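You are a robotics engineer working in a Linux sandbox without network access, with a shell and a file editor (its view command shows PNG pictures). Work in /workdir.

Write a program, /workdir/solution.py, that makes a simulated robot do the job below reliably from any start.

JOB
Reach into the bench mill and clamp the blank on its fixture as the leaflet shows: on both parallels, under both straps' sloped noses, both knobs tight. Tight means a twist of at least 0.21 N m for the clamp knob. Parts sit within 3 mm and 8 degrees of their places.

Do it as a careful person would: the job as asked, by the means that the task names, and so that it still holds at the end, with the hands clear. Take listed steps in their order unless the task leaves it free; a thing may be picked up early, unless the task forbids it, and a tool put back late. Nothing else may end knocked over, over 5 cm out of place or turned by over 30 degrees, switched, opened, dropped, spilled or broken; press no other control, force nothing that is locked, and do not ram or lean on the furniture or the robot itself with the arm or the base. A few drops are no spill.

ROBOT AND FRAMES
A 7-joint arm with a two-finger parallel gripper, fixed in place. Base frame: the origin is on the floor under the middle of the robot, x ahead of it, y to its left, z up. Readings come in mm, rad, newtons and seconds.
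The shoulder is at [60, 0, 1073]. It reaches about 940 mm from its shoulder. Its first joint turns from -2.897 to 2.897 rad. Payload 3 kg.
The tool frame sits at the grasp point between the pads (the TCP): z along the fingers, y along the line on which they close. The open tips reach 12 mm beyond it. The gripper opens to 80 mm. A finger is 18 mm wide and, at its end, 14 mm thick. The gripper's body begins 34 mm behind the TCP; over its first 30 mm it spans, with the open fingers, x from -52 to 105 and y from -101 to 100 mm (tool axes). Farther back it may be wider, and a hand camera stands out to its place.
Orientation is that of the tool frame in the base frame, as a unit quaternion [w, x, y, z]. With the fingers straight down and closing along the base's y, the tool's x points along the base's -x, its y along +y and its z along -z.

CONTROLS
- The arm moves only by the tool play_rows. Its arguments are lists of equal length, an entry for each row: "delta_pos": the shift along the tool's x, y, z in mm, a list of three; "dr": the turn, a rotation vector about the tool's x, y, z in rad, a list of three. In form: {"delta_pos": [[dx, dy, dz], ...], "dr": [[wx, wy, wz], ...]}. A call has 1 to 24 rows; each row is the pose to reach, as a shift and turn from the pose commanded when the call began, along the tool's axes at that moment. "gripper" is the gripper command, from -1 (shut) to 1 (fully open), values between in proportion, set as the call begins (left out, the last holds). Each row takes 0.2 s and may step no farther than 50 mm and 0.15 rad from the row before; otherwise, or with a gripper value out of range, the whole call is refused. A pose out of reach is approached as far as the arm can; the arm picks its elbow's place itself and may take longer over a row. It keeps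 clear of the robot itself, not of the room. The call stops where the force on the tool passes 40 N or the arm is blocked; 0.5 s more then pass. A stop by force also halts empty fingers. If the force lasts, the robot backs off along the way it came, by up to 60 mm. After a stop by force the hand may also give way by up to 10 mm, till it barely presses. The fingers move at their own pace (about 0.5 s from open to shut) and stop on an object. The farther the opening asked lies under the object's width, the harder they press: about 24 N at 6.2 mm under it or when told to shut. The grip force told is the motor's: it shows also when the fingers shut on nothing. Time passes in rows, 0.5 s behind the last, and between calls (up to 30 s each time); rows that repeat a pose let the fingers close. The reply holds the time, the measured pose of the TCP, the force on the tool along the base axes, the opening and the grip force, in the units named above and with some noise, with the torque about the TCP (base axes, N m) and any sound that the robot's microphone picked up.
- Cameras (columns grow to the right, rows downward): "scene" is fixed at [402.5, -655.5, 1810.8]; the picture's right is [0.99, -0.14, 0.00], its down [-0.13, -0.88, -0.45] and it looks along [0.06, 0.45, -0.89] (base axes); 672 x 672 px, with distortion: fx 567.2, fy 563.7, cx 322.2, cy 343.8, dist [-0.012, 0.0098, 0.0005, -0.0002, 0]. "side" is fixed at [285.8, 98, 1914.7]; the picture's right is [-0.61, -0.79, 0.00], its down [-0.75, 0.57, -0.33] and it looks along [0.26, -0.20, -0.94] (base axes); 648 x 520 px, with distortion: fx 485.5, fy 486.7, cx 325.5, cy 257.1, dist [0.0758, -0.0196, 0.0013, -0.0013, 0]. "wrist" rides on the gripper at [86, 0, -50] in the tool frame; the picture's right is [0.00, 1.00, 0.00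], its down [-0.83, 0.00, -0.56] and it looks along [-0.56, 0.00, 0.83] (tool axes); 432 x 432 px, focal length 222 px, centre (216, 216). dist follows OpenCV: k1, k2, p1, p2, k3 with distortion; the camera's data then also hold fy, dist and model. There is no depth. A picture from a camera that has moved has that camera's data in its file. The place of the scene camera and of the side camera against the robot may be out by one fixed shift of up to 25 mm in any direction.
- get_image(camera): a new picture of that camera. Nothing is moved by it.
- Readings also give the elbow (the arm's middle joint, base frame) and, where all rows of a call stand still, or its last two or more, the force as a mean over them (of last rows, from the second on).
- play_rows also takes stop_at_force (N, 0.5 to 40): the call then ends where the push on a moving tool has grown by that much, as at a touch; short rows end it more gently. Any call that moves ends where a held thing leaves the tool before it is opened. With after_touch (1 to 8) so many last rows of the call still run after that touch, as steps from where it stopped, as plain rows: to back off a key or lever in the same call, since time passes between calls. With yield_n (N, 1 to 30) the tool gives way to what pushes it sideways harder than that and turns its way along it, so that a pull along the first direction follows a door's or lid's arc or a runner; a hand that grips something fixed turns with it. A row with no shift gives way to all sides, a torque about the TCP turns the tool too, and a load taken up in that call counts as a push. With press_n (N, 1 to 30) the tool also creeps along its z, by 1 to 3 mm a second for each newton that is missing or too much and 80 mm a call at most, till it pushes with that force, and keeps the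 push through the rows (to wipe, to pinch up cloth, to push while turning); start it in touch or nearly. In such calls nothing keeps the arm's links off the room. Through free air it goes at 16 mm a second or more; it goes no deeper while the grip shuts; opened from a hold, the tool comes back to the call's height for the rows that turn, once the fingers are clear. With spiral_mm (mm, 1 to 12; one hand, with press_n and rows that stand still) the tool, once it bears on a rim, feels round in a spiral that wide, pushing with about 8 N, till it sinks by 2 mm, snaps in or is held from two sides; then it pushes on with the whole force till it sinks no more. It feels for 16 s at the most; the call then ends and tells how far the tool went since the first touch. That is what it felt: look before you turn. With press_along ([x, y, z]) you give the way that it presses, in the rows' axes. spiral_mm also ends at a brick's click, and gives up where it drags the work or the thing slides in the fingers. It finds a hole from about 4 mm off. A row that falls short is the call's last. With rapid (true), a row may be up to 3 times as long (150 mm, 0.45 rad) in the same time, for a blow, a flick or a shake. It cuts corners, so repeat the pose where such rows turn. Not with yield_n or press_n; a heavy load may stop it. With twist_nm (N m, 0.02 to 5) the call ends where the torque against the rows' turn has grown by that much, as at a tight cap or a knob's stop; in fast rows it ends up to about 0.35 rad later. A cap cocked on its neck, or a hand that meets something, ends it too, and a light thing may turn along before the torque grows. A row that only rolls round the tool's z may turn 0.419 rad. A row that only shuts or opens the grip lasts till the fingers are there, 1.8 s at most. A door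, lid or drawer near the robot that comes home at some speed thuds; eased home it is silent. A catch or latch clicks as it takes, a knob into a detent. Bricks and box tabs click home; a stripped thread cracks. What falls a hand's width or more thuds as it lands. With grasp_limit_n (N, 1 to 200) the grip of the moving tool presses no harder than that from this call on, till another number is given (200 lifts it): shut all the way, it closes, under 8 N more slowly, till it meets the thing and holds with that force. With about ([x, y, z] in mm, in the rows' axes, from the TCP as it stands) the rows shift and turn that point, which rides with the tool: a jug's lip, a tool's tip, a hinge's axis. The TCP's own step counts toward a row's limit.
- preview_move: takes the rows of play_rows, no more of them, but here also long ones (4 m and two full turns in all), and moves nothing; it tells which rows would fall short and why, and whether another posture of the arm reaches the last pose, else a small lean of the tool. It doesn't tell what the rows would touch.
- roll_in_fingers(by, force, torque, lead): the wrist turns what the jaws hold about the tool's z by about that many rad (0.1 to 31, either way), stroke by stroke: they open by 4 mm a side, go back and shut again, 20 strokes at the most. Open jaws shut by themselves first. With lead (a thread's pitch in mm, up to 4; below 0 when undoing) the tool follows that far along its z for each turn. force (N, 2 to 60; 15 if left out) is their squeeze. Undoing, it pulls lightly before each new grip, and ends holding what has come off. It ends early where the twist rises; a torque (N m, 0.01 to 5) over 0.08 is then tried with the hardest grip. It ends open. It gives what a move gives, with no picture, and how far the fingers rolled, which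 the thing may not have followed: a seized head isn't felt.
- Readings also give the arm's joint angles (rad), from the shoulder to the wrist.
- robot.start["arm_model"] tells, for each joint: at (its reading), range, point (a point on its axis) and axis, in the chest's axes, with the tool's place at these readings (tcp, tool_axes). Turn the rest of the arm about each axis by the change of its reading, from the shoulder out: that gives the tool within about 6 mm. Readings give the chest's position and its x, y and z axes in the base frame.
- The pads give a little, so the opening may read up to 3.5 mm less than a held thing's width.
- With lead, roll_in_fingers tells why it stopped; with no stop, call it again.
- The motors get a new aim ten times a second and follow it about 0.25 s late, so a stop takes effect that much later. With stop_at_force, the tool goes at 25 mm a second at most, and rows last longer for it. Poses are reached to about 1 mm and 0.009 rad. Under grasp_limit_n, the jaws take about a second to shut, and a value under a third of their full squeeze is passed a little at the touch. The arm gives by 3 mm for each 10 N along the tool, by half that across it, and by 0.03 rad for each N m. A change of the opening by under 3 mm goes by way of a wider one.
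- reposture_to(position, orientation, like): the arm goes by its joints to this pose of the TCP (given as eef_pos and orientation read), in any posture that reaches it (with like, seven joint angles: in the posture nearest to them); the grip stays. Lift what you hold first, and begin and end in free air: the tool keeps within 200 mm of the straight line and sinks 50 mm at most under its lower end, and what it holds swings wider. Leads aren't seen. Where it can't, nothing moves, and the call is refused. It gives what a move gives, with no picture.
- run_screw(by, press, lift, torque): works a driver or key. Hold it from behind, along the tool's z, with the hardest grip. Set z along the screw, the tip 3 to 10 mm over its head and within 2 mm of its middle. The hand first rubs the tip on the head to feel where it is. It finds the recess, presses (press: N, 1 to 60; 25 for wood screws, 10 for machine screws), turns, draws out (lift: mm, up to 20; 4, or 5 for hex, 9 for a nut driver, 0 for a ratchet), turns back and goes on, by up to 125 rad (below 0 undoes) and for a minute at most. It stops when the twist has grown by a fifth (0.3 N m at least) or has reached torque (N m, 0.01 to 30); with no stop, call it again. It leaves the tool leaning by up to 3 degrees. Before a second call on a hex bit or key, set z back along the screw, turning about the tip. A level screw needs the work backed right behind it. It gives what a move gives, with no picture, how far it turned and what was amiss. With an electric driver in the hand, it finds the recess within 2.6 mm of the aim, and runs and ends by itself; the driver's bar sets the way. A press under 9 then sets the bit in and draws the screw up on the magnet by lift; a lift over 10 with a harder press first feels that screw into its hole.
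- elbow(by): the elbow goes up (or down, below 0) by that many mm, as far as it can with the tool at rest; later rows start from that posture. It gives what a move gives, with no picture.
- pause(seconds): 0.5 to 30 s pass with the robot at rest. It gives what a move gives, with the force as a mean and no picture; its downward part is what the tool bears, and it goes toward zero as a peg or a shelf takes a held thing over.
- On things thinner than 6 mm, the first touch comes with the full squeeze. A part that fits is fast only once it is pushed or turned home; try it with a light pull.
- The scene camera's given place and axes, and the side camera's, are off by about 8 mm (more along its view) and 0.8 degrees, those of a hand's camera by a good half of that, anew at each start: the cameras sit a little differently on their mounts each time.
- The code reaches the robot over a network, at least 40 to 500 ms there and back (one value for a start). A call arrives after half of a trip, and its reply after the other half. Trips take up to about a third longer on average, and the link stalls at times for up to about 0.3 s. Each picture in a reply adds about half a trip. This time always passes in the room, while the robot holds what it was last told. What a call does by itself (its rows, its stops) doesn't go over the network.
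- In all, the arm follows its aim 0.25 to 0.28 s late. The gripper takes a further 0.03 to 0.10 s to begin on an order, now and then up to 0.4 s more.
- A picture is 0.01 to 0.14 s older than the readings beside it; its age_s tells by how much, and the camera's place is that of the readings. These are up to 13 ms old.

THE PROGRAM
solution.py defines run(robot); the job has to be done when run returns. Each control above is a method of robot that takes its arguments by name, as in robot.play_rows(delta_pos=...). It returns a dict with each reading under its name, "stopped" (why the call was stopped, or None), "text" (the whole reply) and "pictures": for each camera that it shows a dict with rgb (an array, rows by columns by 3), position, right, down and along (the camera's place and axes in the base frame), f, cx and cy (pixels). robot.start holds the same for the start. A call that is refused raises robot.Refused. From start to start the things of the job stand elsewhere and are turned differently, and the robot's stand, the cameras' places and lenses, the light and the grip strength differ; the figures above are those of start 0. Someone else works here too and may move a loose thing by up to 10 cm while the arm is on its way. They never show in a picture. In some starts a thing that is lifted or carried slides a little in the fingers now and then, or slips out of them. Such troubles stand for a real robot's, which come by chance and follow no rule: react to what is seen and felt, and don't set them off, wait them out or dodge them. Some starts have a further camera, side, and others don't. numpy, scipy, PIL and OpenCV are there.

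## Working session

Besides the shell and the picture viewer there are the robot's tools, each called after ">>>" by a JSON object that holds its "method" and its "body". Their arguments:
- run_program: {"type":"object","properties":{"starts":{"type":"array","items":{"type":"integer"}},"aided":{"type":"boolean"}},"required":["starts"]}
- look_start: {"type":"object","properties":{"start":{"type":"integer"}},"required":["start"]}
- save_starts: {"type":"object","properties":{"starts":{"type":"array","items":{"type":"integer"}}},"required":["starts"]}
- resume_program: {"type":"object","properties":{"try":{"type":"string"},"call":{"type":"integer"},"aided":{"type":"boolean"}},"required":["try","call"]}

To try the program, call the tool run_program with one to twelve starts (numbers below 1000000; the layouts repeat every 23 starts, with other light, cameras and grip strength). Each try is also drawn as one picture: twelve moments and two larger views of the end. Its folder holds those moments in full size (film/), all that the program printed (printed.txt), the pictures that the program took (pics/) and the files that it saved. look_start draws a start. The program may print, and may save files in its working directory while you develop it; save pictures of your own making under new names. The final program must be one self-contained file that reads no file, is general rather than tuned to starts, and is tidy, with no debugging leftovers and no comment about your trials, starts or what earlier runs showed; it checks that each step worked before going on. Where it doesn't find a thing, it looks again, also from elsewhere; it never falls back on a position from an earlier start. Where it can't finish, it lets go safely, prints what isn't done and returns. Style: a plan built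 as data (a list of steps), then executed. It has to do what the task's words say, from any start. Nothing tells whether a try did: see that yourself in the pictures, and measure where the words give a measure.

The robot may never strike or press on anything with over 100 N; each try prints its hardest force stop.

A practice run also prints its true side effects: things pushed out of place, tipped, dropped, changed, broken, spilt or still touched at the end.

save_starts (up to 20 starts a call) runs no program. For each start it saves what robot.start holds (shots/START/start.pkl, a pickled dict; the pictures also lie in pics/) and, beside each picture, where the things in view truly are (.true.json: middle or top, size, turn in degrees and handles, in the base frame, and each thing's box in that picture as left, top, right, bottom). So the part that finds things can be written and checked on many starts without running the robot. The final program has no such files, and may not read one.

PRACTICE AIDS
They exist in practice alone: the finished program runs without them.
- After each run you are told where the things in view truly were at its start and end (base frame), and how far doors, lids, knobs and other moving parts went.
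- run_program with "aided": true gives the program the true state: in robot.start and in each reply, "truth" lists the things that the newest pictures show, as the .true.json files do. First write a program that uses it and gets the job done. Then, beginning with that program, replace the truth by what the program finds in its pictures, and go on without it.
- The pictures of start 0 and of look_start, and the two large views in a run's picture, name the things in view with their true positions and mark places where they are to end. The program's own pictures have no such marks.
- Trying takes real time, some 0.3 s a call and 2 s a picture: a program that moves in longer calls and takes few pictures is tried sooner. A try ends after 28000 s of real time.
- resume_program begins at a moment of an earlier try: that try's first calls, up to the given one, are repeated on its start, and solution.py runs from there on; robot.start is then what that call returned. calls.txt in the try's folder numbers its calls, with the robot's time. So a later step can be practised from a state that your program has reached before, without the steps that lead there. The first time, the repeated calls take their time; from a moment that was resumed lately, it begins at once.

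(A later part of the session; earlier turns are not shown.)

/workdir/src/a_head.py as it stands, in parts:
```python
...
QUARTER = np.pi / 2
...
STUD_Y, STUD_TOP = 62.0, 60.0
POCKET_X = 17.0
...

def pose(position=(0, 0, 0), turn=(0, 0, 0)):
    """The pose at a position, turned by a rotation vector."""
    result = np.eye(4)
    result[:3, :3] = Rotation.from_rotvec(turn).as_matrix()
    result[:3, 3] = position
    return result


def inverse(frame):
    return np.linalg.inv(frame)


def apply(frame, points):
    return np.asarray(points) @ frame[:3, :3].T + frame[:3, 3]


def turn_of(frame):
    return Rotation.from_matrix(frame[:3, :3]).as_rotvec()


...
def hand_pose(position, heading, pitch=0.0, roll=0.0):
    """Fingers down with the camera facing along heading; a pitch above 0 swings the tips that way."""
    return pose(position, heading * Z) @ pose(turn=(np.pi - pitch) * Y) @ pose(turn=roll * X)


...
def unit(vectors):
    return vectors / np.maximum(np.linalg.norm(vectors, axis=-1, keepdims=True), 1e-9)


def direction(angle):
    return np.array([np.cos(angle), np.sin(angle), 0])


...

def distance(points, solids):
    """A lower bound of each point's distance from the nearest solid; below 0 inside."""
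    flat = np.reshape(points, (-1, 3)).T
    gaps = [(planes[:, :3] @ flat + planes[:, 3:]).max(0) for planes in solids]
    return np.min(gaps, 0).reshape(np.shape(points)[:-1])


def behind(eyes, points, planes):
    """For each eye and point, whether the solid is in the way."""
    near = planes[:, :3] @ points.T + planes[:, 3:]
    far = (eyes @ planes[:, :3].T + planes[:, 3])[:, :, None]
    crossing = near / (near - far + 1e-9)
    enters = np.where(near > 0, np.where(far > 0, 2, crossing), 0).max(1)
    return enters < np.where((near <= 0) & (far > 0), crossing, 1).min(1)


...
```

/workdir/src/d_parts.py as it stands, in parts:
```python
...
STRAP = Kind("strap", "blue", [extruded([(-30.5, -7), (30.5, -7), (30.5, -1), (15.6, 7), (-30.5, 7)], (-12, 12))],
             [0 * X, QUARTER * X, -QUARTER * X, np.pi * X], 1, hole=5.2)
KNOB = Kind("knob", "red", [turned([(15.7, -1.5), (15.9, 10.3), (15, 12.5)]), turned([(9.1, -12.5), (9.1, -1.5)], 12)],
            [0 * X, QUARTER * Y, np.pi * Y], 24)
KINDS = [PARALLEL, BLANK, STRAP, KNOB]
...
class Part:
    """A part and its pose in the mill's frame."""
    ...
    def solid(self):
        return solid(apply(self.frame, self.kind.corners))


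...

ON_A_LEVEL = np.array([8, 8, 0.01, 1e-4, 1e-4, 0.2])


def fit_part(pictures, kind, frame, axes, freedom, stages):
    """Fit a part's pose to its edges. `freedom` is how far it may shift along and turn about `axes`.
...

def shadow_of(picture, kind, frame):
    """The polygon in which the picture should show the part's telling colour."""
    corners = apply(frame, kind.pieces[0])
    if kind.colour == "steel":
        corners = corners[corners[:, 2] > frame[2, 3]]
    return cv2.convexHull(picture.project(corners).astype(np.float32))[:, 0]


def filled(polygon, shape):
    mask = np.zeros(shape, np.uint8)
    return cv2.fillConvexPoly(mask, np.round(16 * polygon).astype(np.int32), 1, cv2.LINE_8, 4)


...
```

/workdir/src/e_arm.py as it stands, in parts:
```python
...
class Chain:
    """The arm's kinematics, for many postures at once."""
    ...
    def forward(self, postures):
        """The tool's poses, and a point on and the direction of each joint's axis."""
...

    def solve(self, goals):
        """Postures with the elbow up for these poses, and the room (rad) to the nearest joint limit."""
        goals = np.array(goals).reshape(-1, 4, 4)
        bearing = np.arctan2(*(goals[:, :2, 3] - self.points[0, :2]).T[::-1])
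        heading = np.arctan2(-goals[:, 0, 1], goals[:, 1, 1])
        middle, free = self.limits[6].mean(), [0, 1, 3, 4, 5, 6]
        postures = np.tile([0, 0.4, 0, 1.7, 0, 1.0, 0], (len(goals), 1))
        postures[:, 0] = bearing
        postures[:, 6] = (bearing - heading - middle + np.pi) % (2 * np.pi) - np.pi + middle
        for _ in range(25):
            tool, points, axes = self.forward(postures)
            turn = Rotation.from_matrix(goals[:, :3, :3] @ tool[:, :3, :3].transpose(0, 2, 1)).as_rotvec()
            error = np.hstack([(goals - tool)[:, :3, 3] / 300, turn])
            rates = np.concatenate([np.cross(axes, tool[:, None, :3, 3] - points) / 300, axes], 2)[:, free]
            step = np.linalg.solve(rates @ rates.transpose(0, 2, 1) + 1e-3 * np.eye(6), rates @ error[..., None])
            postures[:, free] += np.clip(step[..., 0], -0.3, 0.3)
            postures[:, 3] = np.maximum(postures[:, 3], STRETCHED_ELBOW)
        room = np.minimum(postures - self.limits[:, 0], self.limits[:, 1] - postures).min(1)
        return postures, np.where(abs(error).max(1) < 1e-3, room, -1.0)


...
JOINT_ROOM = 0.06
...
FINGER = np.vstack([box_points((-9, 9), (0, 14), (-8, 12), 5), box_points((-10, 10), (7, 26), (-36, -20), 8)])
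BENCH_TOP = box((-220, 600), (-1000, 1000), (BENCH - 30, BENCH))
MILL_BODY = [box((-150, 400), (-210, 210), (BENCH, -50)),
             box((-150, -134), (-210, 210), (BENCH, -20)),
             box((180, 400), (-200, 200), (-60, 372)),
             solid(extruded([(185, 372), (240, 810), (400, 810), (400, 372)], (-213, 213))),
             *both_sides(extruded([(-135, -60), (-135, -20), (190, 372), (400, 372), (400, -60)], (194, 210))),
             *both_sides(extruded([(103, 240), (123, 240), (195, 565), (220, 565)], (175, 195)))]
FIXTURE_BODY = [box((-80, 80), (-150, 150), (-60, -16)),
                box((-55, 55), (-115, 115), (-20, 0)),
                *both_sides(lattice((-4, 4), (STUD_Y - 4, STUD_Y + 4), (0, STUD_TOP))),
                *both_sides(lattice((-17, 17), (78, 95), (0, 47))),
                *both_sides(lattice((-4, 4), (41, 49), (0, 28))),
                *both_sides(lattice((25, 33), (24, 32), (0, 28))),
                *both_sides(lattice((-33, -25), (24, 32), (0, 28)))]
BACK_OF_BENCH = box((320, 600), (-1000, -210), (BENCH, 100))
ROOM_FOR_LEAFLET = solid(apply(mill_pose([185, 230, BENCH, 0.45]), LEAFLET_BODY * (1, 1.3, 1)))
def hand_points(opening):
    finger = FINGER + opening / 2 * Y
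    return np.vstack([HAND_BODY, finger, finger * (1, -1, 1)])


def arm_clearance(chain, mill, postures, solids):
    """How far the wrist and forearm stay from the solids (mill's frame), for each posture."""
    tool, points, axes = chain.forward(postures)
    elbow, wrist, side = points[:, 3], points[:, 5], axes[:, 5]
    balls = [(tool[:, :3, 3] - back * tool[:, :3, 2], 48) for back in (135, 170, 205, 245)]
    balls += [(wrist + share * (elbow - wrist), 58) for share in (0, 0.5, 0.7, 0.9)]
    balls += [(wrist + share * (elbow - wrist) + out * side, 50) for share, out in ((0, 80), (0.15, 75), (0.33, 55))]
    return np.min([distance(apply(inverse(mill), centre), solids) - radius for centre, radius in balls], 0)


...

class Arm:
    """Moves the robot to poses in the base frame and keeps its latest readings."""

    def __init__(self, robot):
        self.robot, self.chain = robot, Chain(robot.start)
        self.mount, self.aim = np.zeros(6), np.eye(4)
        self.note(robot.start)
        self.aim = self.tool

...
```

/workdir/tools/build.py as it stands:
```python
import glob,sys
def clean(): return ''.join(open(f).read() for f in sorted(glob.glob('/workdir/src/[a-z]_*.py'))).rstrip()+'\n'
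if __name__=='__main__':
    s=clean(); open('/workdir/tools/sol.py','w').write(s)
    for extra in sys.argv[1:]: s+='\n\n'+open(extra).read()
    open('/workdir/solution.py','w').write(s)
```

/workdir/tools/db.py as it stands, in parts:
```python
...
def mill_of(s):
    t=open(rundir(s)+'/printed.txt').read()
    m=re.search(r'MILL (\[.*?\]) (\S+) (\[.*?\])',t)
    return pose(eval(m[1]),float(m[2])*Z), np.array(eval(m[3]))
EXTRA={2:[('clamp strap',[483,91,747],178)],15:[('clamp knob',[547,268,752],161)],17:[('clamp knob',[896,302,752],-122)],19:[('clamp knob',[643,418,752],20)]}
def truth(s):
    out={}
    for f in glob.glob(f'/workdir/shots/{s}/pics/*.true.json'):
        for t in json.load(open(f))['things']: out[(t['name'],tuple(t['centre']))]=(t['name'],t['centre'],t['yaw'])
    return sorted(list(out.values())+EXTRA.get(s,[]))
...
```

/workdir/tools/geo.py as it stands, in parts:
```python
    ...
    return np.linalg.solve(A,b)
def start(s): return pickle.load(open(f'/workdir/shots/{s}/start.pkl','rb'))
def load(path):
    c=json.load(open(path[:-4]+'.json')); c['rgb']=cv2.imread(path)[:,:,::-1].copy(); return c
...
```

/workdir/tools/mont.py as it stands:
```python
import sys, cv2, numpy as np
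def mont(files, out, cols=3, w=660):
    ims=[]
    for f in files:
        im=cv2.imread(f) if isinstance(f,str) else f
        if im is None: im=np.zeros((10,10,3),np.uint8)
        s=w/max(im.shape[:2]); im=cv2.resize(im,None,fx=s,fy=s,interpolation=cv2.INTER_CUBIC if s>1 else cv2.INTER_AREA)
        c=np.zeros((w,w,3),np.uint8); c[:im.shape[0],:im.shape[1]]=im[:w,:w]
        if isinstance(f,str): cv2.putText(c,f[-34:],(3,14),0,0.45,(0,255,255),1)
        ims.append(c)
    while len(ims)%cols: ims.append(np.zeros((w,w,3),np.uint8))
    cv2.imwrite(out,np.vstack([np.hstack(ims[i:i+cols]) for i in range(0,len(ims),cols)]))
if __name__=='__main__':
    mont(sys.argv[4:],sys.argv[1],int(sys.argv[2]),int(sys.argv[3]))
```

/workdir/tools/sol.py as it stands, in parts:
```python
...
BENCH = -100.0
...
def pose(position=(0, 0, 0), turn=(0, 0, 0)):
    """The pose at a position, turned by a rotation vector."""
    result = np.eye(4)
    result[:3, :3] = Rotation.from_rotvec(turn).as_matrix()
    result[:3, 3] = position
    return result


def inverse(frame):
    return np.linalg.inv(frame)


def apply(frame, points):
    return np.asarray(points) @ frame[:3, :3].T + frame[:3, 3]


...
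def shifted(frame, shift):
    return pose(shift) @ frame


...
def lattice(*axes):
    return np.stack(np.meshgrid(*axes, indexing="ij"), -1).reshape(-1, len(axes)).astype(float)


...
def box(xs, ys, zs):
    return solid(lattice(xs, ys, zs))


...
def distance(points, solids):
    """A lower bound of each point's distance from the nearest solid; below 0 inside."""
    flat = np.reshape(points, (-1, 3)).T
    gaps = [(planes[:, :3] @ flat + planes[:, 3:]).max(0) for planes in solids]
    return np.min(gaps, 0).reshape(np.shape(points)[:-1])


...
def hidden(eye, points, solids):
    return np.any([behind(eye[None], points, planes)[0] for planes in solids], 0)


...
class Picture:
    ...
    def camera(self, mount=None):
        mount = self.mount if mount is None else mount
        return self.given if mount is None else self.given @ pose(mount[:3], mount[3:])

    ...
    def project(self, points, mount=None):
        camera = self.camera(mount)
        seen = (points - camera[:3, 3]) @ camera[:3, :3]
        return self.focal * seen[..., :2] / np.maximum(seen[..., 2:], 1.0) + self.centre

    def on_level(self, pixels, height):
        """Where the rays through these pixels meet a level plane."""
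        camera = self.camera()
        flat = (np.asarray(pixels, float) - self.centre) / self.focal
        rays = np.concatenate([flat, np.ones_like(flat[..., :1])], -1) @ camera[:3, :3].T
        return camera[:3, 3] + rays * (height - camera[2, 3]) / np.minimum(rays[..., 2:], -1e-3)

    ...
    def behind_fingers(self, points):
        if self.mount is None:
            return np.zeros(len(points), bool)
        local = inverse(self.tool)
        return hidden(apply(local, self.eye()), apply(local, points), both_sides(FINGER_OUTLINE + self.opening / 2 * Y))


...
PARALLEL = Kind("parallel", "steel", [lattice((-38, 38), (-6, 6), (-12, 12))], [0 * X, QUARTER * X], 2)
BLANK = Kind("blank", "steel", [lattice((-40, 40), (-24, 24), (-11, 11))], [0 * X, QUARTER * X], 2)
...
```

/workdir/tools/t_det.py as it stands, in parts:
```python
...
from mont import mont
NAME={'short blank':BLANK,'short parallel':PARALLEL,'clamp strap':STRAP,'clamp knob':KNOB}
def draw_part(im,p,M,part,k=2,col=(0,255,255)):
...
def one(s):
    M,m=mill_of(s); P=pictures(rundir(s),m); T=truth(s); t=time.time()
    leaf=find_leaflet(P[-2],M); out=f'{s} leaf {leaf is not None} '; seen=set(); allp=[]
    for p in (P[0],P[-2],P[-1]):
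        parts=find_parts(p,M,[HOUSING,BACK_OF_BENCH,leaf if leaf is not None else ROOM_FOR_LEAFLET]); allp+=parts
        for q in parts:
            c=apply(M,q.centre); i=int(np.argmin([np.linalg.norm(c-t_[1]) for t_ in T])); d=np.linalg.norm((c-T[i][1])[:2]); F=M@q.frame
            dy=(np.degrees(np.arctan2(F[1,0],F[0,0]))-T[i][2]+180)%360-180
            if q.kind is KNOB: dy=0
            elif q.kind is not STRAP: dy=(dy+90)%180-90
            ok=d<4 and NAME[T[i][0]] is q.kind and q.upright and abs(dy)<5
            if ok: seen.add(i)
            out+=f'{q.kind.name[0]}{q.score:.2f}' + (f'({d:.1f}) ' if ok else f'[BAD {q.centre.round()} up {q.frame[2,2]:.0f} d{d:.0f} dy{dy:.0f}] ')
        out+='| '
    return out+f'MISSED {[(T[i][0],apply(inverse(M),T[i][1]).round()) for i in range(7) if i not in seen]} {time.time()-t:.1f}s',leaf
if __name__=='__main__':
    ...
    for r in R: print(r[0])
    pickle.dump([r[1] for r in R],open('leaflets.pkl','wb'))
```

```bash
cd /workdir; python3 - <<'E'
p='src/d_parts.py'; s=open(p).read()
a=s.index('def shadow_of')
s=s[:a]+'''def filled(pixels, shape):
    """The mask of the pixels' convex hull."""
    polygon = cv2.convexHull(np.round(16 * np.clip(pixels, -2000, 2000)).astype(np.int32))
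    return cv2.fillConvexPoly(np.zeros(shape, np.uint8), polygon, 1, cv2.LINE_8, 4)


def stencil(picture, kind, frame, origin=(0, 0), shape=None):
    """1 where the picture should show the part's telling colour, -1 on the knob's hub in front of it."""
    main, *others = (apply(frame, piece) for piece in kind.pieces)
    shape = shape or picture.grey.shape
    mask = filled(picture.project(main[main[:, 2] > frame[2, 3]] if kind.colour == "steel" else main) - origin, shape)
    mask = mask.astype(np.float32)
    for piece in others:
        if (piece.mean(0) - main.mean(0)) @ (picture.eye() - main.mean(0)) > 0:
            mask *= 1 - 2.0 * filled(picture.project(piece) - origin, shape)
    return mask


def best_cover(picture, evidence, blob, kind, rest, level):
    """How much of the evidence near a blob a part lying on the level can cover, and at which pose."""
    rows, columns = np.nonzero(blob)
    height, middle = level + rest[2, 3], np.array([columns.mean(), rows.mean()])
    centre = picture.on_level(middle, height)
    scale = picture.focal[0] / max((centre - picture.eye()) @ picture.camera()[:3, 2], 50)
    radius = int(1.3 * scale * np.linalg.norm(kind.half)) + 2
    window = np.pad(evidence, radius)[rows.min():rows.max() + 2 * radius + 1, columns.min():columns.max() + 2 * radius + 1]
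    span = np.pi if kind is not KNOB else 2 * np.pi if abs(rest[2, 2]) < 0.5 else 0.1
    covers = []
    for yaw in np.arange(0, span, np.pi / 30):
        frame = pose(centre - rest[2, 3] * Z, yaw * Z) @ rest
        mask = stencil(picture, kind, frame, middle - radius, (2 * radius + 1,) * 2)
        _, cover, _, place = cv2.minMaxLoc(cv2.matchTemplate(window, mask, cv2.TM_CCORR))
        found = picture.on_level(np.add(place, (columns.min(), rows.min())), height)
        covers.append((cover, shifted(frame, found - centre)))
    return max(covers, key=lambda entry: entry[0])


def explain_blob(picture, evidence, blob, kinds, level):
    """A score of up to 1, and the kind and pose that explain a blob best."""
    guesses = [(*best_cover(picture, evidence, blob, kind, rest, level), kind) for kind in kinds for rest in kind.rests]
    most, results = max(guess[0] for guess in guesses), []
    for cover, rough, kind in guesses:
        for flip in ((0, np.pi) if kind is STRAP else (0,)) if cover >= 0.6 * most else ():
            start = pose(rough[:3, 3], flip * Z) @ shifted(rough, -rough[:3, 3])
            frame, share = fit_part([picture], kind, start, np.eye(4), ON_A_LEVEL, COARSE_STAGES + FINE_STAGES)
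            mask = stencil(picture, kind, frame)
            rim = cv2.dilate(abs(mask), np.ones((9, 9))) > cv2.dilate(abs(mask), np.ones((3, 3)))
            fill = (evidence * mask).sum() / max(abs(mask).sum(), 1) - evidence[rim].clip(0).sum() / max(rim.sum(), 1)
            results.append(((share + fill) / 2 - 0.05 * (frame[2, 2] < 0.95), kind, frame))
    return max(results, key=lambda result: result[0], default=(0, None, None))


def colour_evidence(picture, mill, colour, solids, region, height):
    """For each pixel from -1 to 1 whether it has the colour; 0 where that tells nothing."""
    pixels = lattice(*(range(0, size, 2) for size in picture.size[::-1]))[:, ::-1]
    spots = picture.on_level(pixels, mill[2, 3] + height + (0 if colour == "steel" else 12))
    local, eye = apply(inverse(mill), spots), apply(inverse(mill), picture.eye())
    known = (distance(local, [region]) < 45) & ~hidden(eye, local, solids) & ~picture.behind_fingers(spots)
    if colour == "steel":
        known &= distance(local, [BENCH_TOP]) < 1
    known = cv2.resize(known.reshape(picture.size[::-1] // 2).astype(np.uint8), picture.size)
    return (2 * picture.likeness[colour] - 1).astype(np.float32) * cv2.erode(known, np.ones((3, 3)))


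def find_parts(picture, mill, solids, region, kinds=KINDS, height=BENCH):
    """The parts that the picture shows lying at a height within a region, where no solid hides them."""
    found = []
    for colour in sorted({kind.colour for kind in kinds}):
        evidence = colour_evidence(picture, mill, colour, solids, region, height)
        alike = [kind for kind in KINDS if kind.colour == colour]
        for _ in range(7):
            patches = cv2.morphologyEx((evidence > 0).astype(np.uint8), cv2.MORPH_OPEN, np.ones((3, 3)))
            _, labels, stats, _ = cv2.connectedComponentsWithStats(patches)
            areas = np.r_[0, stats[1:, cv2.CC_STAT_AREA]]
            if areas.max() < 40:
                break
            blob = labels == areas.argmax()
            score, kind, frame = explain_blob(picture, evidence, blob, alike, mill[2, 3] + height)
            if score > 0.5:
                found.append(Part(kind, inverse(mill) @ frame, score))
                blob = cv2.dilate(filled(picture.project(apply(frame, kind.corners)), blob.shape), np.ones((3, 3))) > 0
            evidence[blob] = 0
    return [part for part in found if distance(part.centre, [region]) <= 0]


'''
s=s.replace("ON_A_LEVEL = np.array([8, 8, 0.01, 1e-4, 1e-4, 0.2])\n","ON_A_LEVEL = np.array([8, 8, 0.01, 1e-4, 1e-4, 0.2])\nCOARSE_STAGES = [(5, True), (3, True)]\nFINE_STAGES = [(2, False), (1.5, False)]\n")
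open(p,'w').write(s)
p='src/e_arm.py'; s=open(p).read()
s=s.replace("BENCH_TOP = box((-220, 600), (-1000, 1000), (BENCH - 30, BENCH))","BENCH_TOP = box((-220, 450), (-760, 760), (BENCH - 30, BENCH))")
s=s.replace("BACK_OF_BENCH = box((320, 600), (-1000, -210), (BENCH, 100))","BACK_OF_BENCH = solid(lattice((330, 600), [-210], (BENCH, 100)).tolist() + lattice((240, 600), [-760], (BENCH, 100)).tolist())")
open(p,'w').write(s)
p='tools/t_det.py'; s=open(p).read()
s=s.replace("for p in (P[0],P[-2],P[-1]):","for p,ys in ((P[0],(-260,260)),(P[-2],(200,700)),(P[-1],(-700,-200))):").replace("ROOM_FOR_LEAFLET]);","ROOM_FOR_LEAFLET],box((-225,320),ys,(-110,0)));")
s=s.replace("-T[i][2]+180)%360-180","-T[i][2])%360-180").replace("f'{q.kind.name[0]}{q.score:.2f}' + (f'({d:.1f}) ' if ok else f'[BAD","f'{q.kind.name[0]}{q.score*100:.0f}' + (' ' if ok else f'[BAD").replace("f'{s} leaf {leaf is not None} '","f'{s} {int(leaf is not None)} '").replace("MISSED ","M").replace("(T[i][0],apply(inverse(M),T[i][1]).round())","T[i][0][6]")
open(p,'w').write(s)
E
python3 tools/build.py; cd tools; export OMP_NUM_THREADS=1 OPENBLAS_NUM_THREADS=1; python3 t_det.py
```

```text
0 1 | b97 p79 p83 | s80[BAD [-162. -340.  -93.] up 1 d1 dy-179] s82 k75 k71 | M['s'] 2.8s
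1 1 p72 | b97 p87 | s88 s84 k74 k70 | M[] 2.5s
2 1 | b86 p65 p82 | s80 s78 k80 k74 | M[] 3.3s
3 1 k73 | b94 p77 p79 | s72 s76 k79 k60 | M[] 2.9s
4 1 p77 | b82 p76 | s69 s69 k78 k66 | M[] 4.6s
5 1 b88 | p83 p79 | s66 s78[BAD [  21. -387.  -93.] up 1 d3 dy-180] k66 k73 | M['s'] 4.2s
6 1 | b92 p67 p76 | s71 s65 k83 k73 | M[] 4.7s
7 1 s75 | b88 p90 p77 | s71 k75 k73 | M[] 3.1s
8 1 k63 p91 | b94 p78 | s66 s65 k77 | M[] 4.5s
9 1 s80 | b96 p86 p77 | s80 k83 k76 | M[] 2.4s
10 1 | b96 p59 p87 | s71 s55 k72 k81 | M[] 3.5s
11 1 s73 | b93 p85 p76 | s84 s80 k77 k78 | M[] 3.0s
12 1 s67 | b97 p81 p76 | s77 k77 k71 | M[] 3.5s
13 1 | b84 p85 p87 | s82 s81 k72 k66 | M[] 2.4s
14 1 p67 | b86 p70 p78 | s89[BAD [-149. -312.  -93.] up -1 d0 dy0] s81 k81 k79 | M['s'] 3.7s
15 1 | b90 p88 p73 | s79 s75 k89 k78 | M[] 4.0s
16 1 p75 | b97 p76 | s77 s69 k79 k72 | M[] 4.1s
17 1 | b97 p95 p86 | s82[BAD [ -80. -291.  -93.] up 1 d2 dy180] s81[BAD [ -22. -498.  -93.] up 1 d3 dy180] k69 k67 | M['s', 's'] 3.6s
18 1 | b97 p71 p88 | s81 s73 k82 k81 | M[] 3.0s
19 1 k57 | b86 p69 p85 | s83 s79 k75 k72 | M[] 4.4s
20 1 p78 | b83 p74 | s71 s72 k87 k79 | M[] 3.2s
21 1 | b87 p69 p90 | s81 s81 k82 k73 | M[] 3.5s
22 1 k73 | b96 p82 p80 | s82 s73 k78 | M[] 3.2s
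```

```bash
cd /workdir; python3 - <<'E'
p='src/a_head.py'; s=open(p).read()
a=s.index('def pose('); b=s.index('def inverse')
s=s[:a]+'''def pose(position=(0, 0, 0), turn=(0, 0, 0)):
    """The pose at a position, turned by a rotation vector; also for many at once."""
    position, turn = np.broadcast_arrays(np.asarray(position, float), np.asarray(turn, float))
    result = np.tile(np.eye(4), position.shape[:-1] + (1, 1))
    result[..., :3, :3] = Rotation.from_rotvec(turn.copy()).as_matrix()
    result[..., :3, 3] = position
    return result


def about(axis, angle):
    return pose(turn=np.multiply.outer(angle, axis))


'''+s[b:]
s=s.replace('''def turn_of(''','''def apply_each(frames, points):
    return points @ frames[:, :3, :3].transpose(0, 2, 1) + frames[:, None, :3, 3]


def turn_of(''',1)
s=s.replace("return pose(position, heading * Z) @ pose(turn=(np.pi - pitch) * Y) @ pose(turn=roll * X)","return pose(position) @ about(Z, heading) @ about(Y, np.pi - pitch) @ about(X, roll)")
s=s.replace("return np.array([np.cos(angle), np.sin(angle), 0])","return np.stack([np.cos(angle), np.sin(angle), np.zeros_like(angle)], -1)")
open(p,'w').write(s)
p='src/e_arm.py'; s=open(p).read()
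a=s.index('def arm_clearance'); b=s.index('class Arm:')
s=s[:a]+'''def gaps(frames, points, solids):
    """How far points that ride with a frame stay from the solids (up to 60 mm), for each of its poses."""
    frames = np.reshape(frames, (-1, 4, 4))
    reach = np.linalg.norm(points, axis=1).max() + 60
    near = [planes for planes in solids if len(frames) and distance(frames[:, :3, 3], [planes]).min() < reach]
    if not near:
        return np.full(len(frames), 60.0)
    batches = np.array_split(frames, len(frames) * len(points) // 30000 + 1)
    return np.concatenate([distance(apply_each(some, points), near).min(1, initial=60) for some in batches])


def arm_gaps(chain, mill, postures, solids):
    """How far the wrist and forearm stay from the solids (mill's frame), for each posture."""
    tool, points, axes = chain.forward(postures)
    elbow, wrist, side = points[:, 3], points[:, 5], axes[:, 5]
    balls = [(tool[:, :3, 3] - back * tool[:, :3, 2], 48) for back in (135, 170, 205, 245)]
    balls += [(wrist + share * (elbow - wrist), 58) for share in (0, 0.5, 0.7, 0.9)]
    balls += [(wrist + share * (elbow - wrist) + out * side, 52) for share, out in ((0, 80), (0.15, 75), (0.33, 55))]
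    return np.min([distance(apply(inverse(mill), centre), solids) - radius for centre, radius in balls], 0)


'''+s[b:]
s=s.replace('''    def solve(self, goals):
        """Postures with the elbow up for these poses,''','''    def solve(self, goals, swivel=0.0):
        """Postures with the elbow up for these poses,''').replace("np.tile([0, 0.4, 0, 1.7, 0, 1.0, 0], (len(goals), 1))","np.tile([0, 0.4, swivel, 1.7, 0, 1.0, 0], (len(goals), 1))")
open(p,'w').write(s)
E
cat > src/f_plan.py <<'E'
# ------------------------------------------------------------------------------------ choosing grasps

PAD = lattice(np.linspace(-7.5, 7.5, 6), [0], np.linspace(-6.5, 10.5, 7))
HOVER = 70.0
ARM_MARGIN = 8.0


@dataclass
class Grasps:
    """Ways to hold a part: the tool's poses in the part's frame, and what goes with each."""
    holds: np.ndarray
    widths: np.ndarray
    plays: np.ndarray
    pads: np.ndarray
    costs: np.ndarray

    def __len__(self):
        return len(self.costs)

    def __getitem__(self, which):
        return Grasps(*(column[which] for column in vars(self).values()))

    @property
    def openings(self):
        return np.minimum(self.widths + 2 * self.plays, 80)


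def grasps_on(part):
    """All ways to close the pads on two sides of a lying part, the plainest first."""
    kind, frame = part.kind, part.frame
    corners = apply(frame, kind.corners) - part.centre
    lengthwise = frame[:3, 0] if abs(frame[2, 0]) < 0.7 else frame[:3, 2]
    headings = np.arctan2(lengthwise[1], lengthwise[0]) + np.arange(4) * QUARTER
    if kind is KNOB and abs(frame[2, 2]) > 0.7:
        headings = np.arange(24) * np.pi / 12
    offsets = (0, 4, -4, 8, -8) if kind is KNOB else (0, 5, -5, 10, -10, 16, -16, 24, -24, 31, -31, 36, -36)
    heading, pitch, offset, rise, play = lattice(headings, np.arange(-9, 6) * 0.125, offsets, (-6, -3, 0, 3), (7, 2.5)).T
    holds = inverse(frame) @ hand_pose(part.centre + offset[:, None] * direction(heading) + (corners[:, 2:].max() + rise[:, None]) * Z,
                                       heading, pitch)
    widths = np.ptp(direction(heading + QUARTER) @ corners.T, axis=1)
    sunk = (widths / 2 - 1.5)[:, None, None] * holds[:, None, :3, 1]
    pads = np.min([(distance(apply_each(holds, PAD) + side * sunk, kind.solids) < 0).mean(1) for side in (1, -1)], 0)
    costs = 10 * abs(pitch) + 0.25 * abs(offset) + 12 * (0.7 - pads).clip(0) + 2.0 * (play < 5) + 4.0 * (widths > 70)
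    grasps = Grasps(holds, widths, play, pads, costs)[(widths < 77) & (pads > 0.12)]
    return grasps[np.argsort(grasps.costs, kind="stable")]


def backed_off(tools, length=HOVER):
    """The tool's poses drawn back, halfway between straight up and against the fingers' direction."""
    return pose(length * unit(Z - tools[..., :3, 2])) @ tools


class Planner:
    """Tells which poses of the hand (mill's frame) the arm can take without touching anything."""

    def __init__(self, chain, mill):
        self.chain, self.mill = chain, mill
        self.furniture = MILL_BODY + FIXTURE_BODY + [BACK_OF_BENCH, ROOM_FOR_LEAFLET]

    def arm_room(self, tools):
        """The gap between the arm and the furniture; below 0 also where a pose is out of reach."""
        if not len(tools):
            return np.empty(0)
        postures, room = self.chain.solve(self.mill @ tools)
        return np.where(room > JOINT_ROOM, arm_gaps(self.chain, self.mill, postures, self.furniture + [BENCH_TOP]), -1)

    def fitting(self, grasps, frame, others, margin=1.5):
        """Which grasps can be taken and left with the part at this pose, and what the tightness costs."""
        solids, tools = self.furniture + others, frame @ grasps.holds
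        hand, arm = np.full((2, len(grasps)), 60.0)
        for length in (0, 25, HOVER):
            for opening in np.unique(grasps.openings.round()):
                some = (grasps.openings.round() == opening) & (hand >= margin)
                poses, points = backed_off(tools[some], length), hand_points(opening)
                above = gaps(poses, points, [BENCH_TOP])
                hand[some] = np.min([hand[some], gaps(poses, points, solids), np.where(above < 2, -1, 2 * above)], 0)
        for length in (0, HOVER):
            some = (hand >= margin) & (arm >= ARM_MARGIN)
            arm[some] = np.minimum(arm[some], self.arm_room(backed_off(tools[some], length)))
        return (hand >= margin) & (arm >= ARM_MARGIN), (6 - hand).clip(0) + 0.15 * (25 - arm).clip(0)

    def straight_to_seat(self, part, seats, others):
        """The best grasp with which a part can be taken and put in one of the seats, and that seat."""
        grasps = grasps_on(part)
        lean, offset = np.arccos(-grasps.holds[:, 2, 2].clip(-1, 1)), np.hypot(*grasps.holds[:, :2, 3].T)
        limits = (0.01, 0.1) if part.kind is KNOB else (0.52, 17)
        grasps = grasps[(lean < limits[0]) & (offset < limits[1]) & (grasps.pads > 0.35) & (grasps.widths < 55)]
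        fine, tightness = self.fitting(grasps, part.frame, others)
        grasps, tightness, found = grasps[fine], tightness[fine], []
        grasps.costs = grasps.costs + tightness
        for seat in (seat @ twin for seat in seats for twin in part.kind.twins[:2 if part.kind is not KNOB else None:]):
            letting_go = Grasps(grasps.holds, grasps.widths, np.full(len(grasps), 3.0), grasps.pads, grasps.costs)
            fine, tightness = self.fitting(letting_go, seat, others)
            found += [(grasps.costs[index] + tightness[index], grasps[index], seat) for index in np.flatnonzero(fine)]
        return min(found, key=lambda entry: entry[0], default=None)


SEATS = {PARALLEL: [pose((x, 0, 6)) for x in (POCKET_X, -POCKET_X)],
         BLANK: [pose((0, 0, 29), QUARTER * Z)],
         STRAP: [pose((0, side * STUD_Y, 47), -side * QUARTER * Z) for side in (1, -1)],
         KNOB: [pose((0, side * STUD_Y, 66.5)) for side in (1, -1)]}


E
mv src/f_cell.py src/g_cell.py; python3 tools/build.py; cd tools; cat > t_plan.py <<'E'
from db import *
import time
NAME={'short blank':BLANK,'short parallel':PARALLEL,'clamp strap':STRAP,'clamp knob':KNOB}
def setup(s):
    M,m=mill_of(s); M[2,3]=840; yaw=turn_of(M)[2]
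    pl=Planner(Chain(pickle.load(open(f'/workdir/shots/{s}/start.pkl','rb'))),M); pl.furniture[-1]=pickle.load(open('leaflets.pkl','rb'))[s]
    parts=[]
    for n,c,y in truth(s):
        k=NAME[n]; p=apply(inverse(M),c); parts.append(Part(k,pose([p[0],p[1],BENCH+k.half[2]],(np.radians(y)-yaw+np.pi)*Z)))
    return pl,sorted(parts,key=lambda p:KINDS.index(p.kind))
def desc(part,g):
    T=part.frame@g.holds; h=np.arctan2(-T[0,1],T[1,1]); return f'h{np.degrees(h):.0f} p{np.arcsin(T[:3,2]@direction(h)):.2f} o{(T[:3,3]-part.centre)@direction(h):.0f} w{g.widths:.0f} pad{g.pads:.2f}'
def one(s):
    pl,parts=setup(s); out=f'{s}: '; t=time.time()
    for i,p in enumerate(parts):
        others=[q.solid() for q in parts if q is not p and KINDS.index(q.kind)>=KINDS.index(p.kind)]
        r=pl.straight_to_seat(p,SEATS[p.kind],others)
        if r: out+=f'{p.kind.name[0]}{r[0]:.0f} '
        else:
            G=grasps_on(p); fine,tt=pl.fitting(G,p.frame,others)
            out+=f'[{p.kind.name[0]} {p.centre[:2].round()} n={fine.sum()} '+(desc(p,G[np.flatnonzero(fine)[np.argmin((G.costs+tt)[fine])]]) if fine.any() else 'NONE')+'] '
    return out+f'{time.time()-t:.0f}s'
if __name__=='__main__':
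    from multiprocessing import Pool
    for r in Pool(2).map(one,range(23)): print(r)
E
export OMP_NUM_THREADS=1 OPENBLAS_NUM_THREADS=1; python3 t_plan.py
```

```text
Still running in the background as job /tmp/bash_jobs.1000/f3e52d2a44ac (pid 2408).
```

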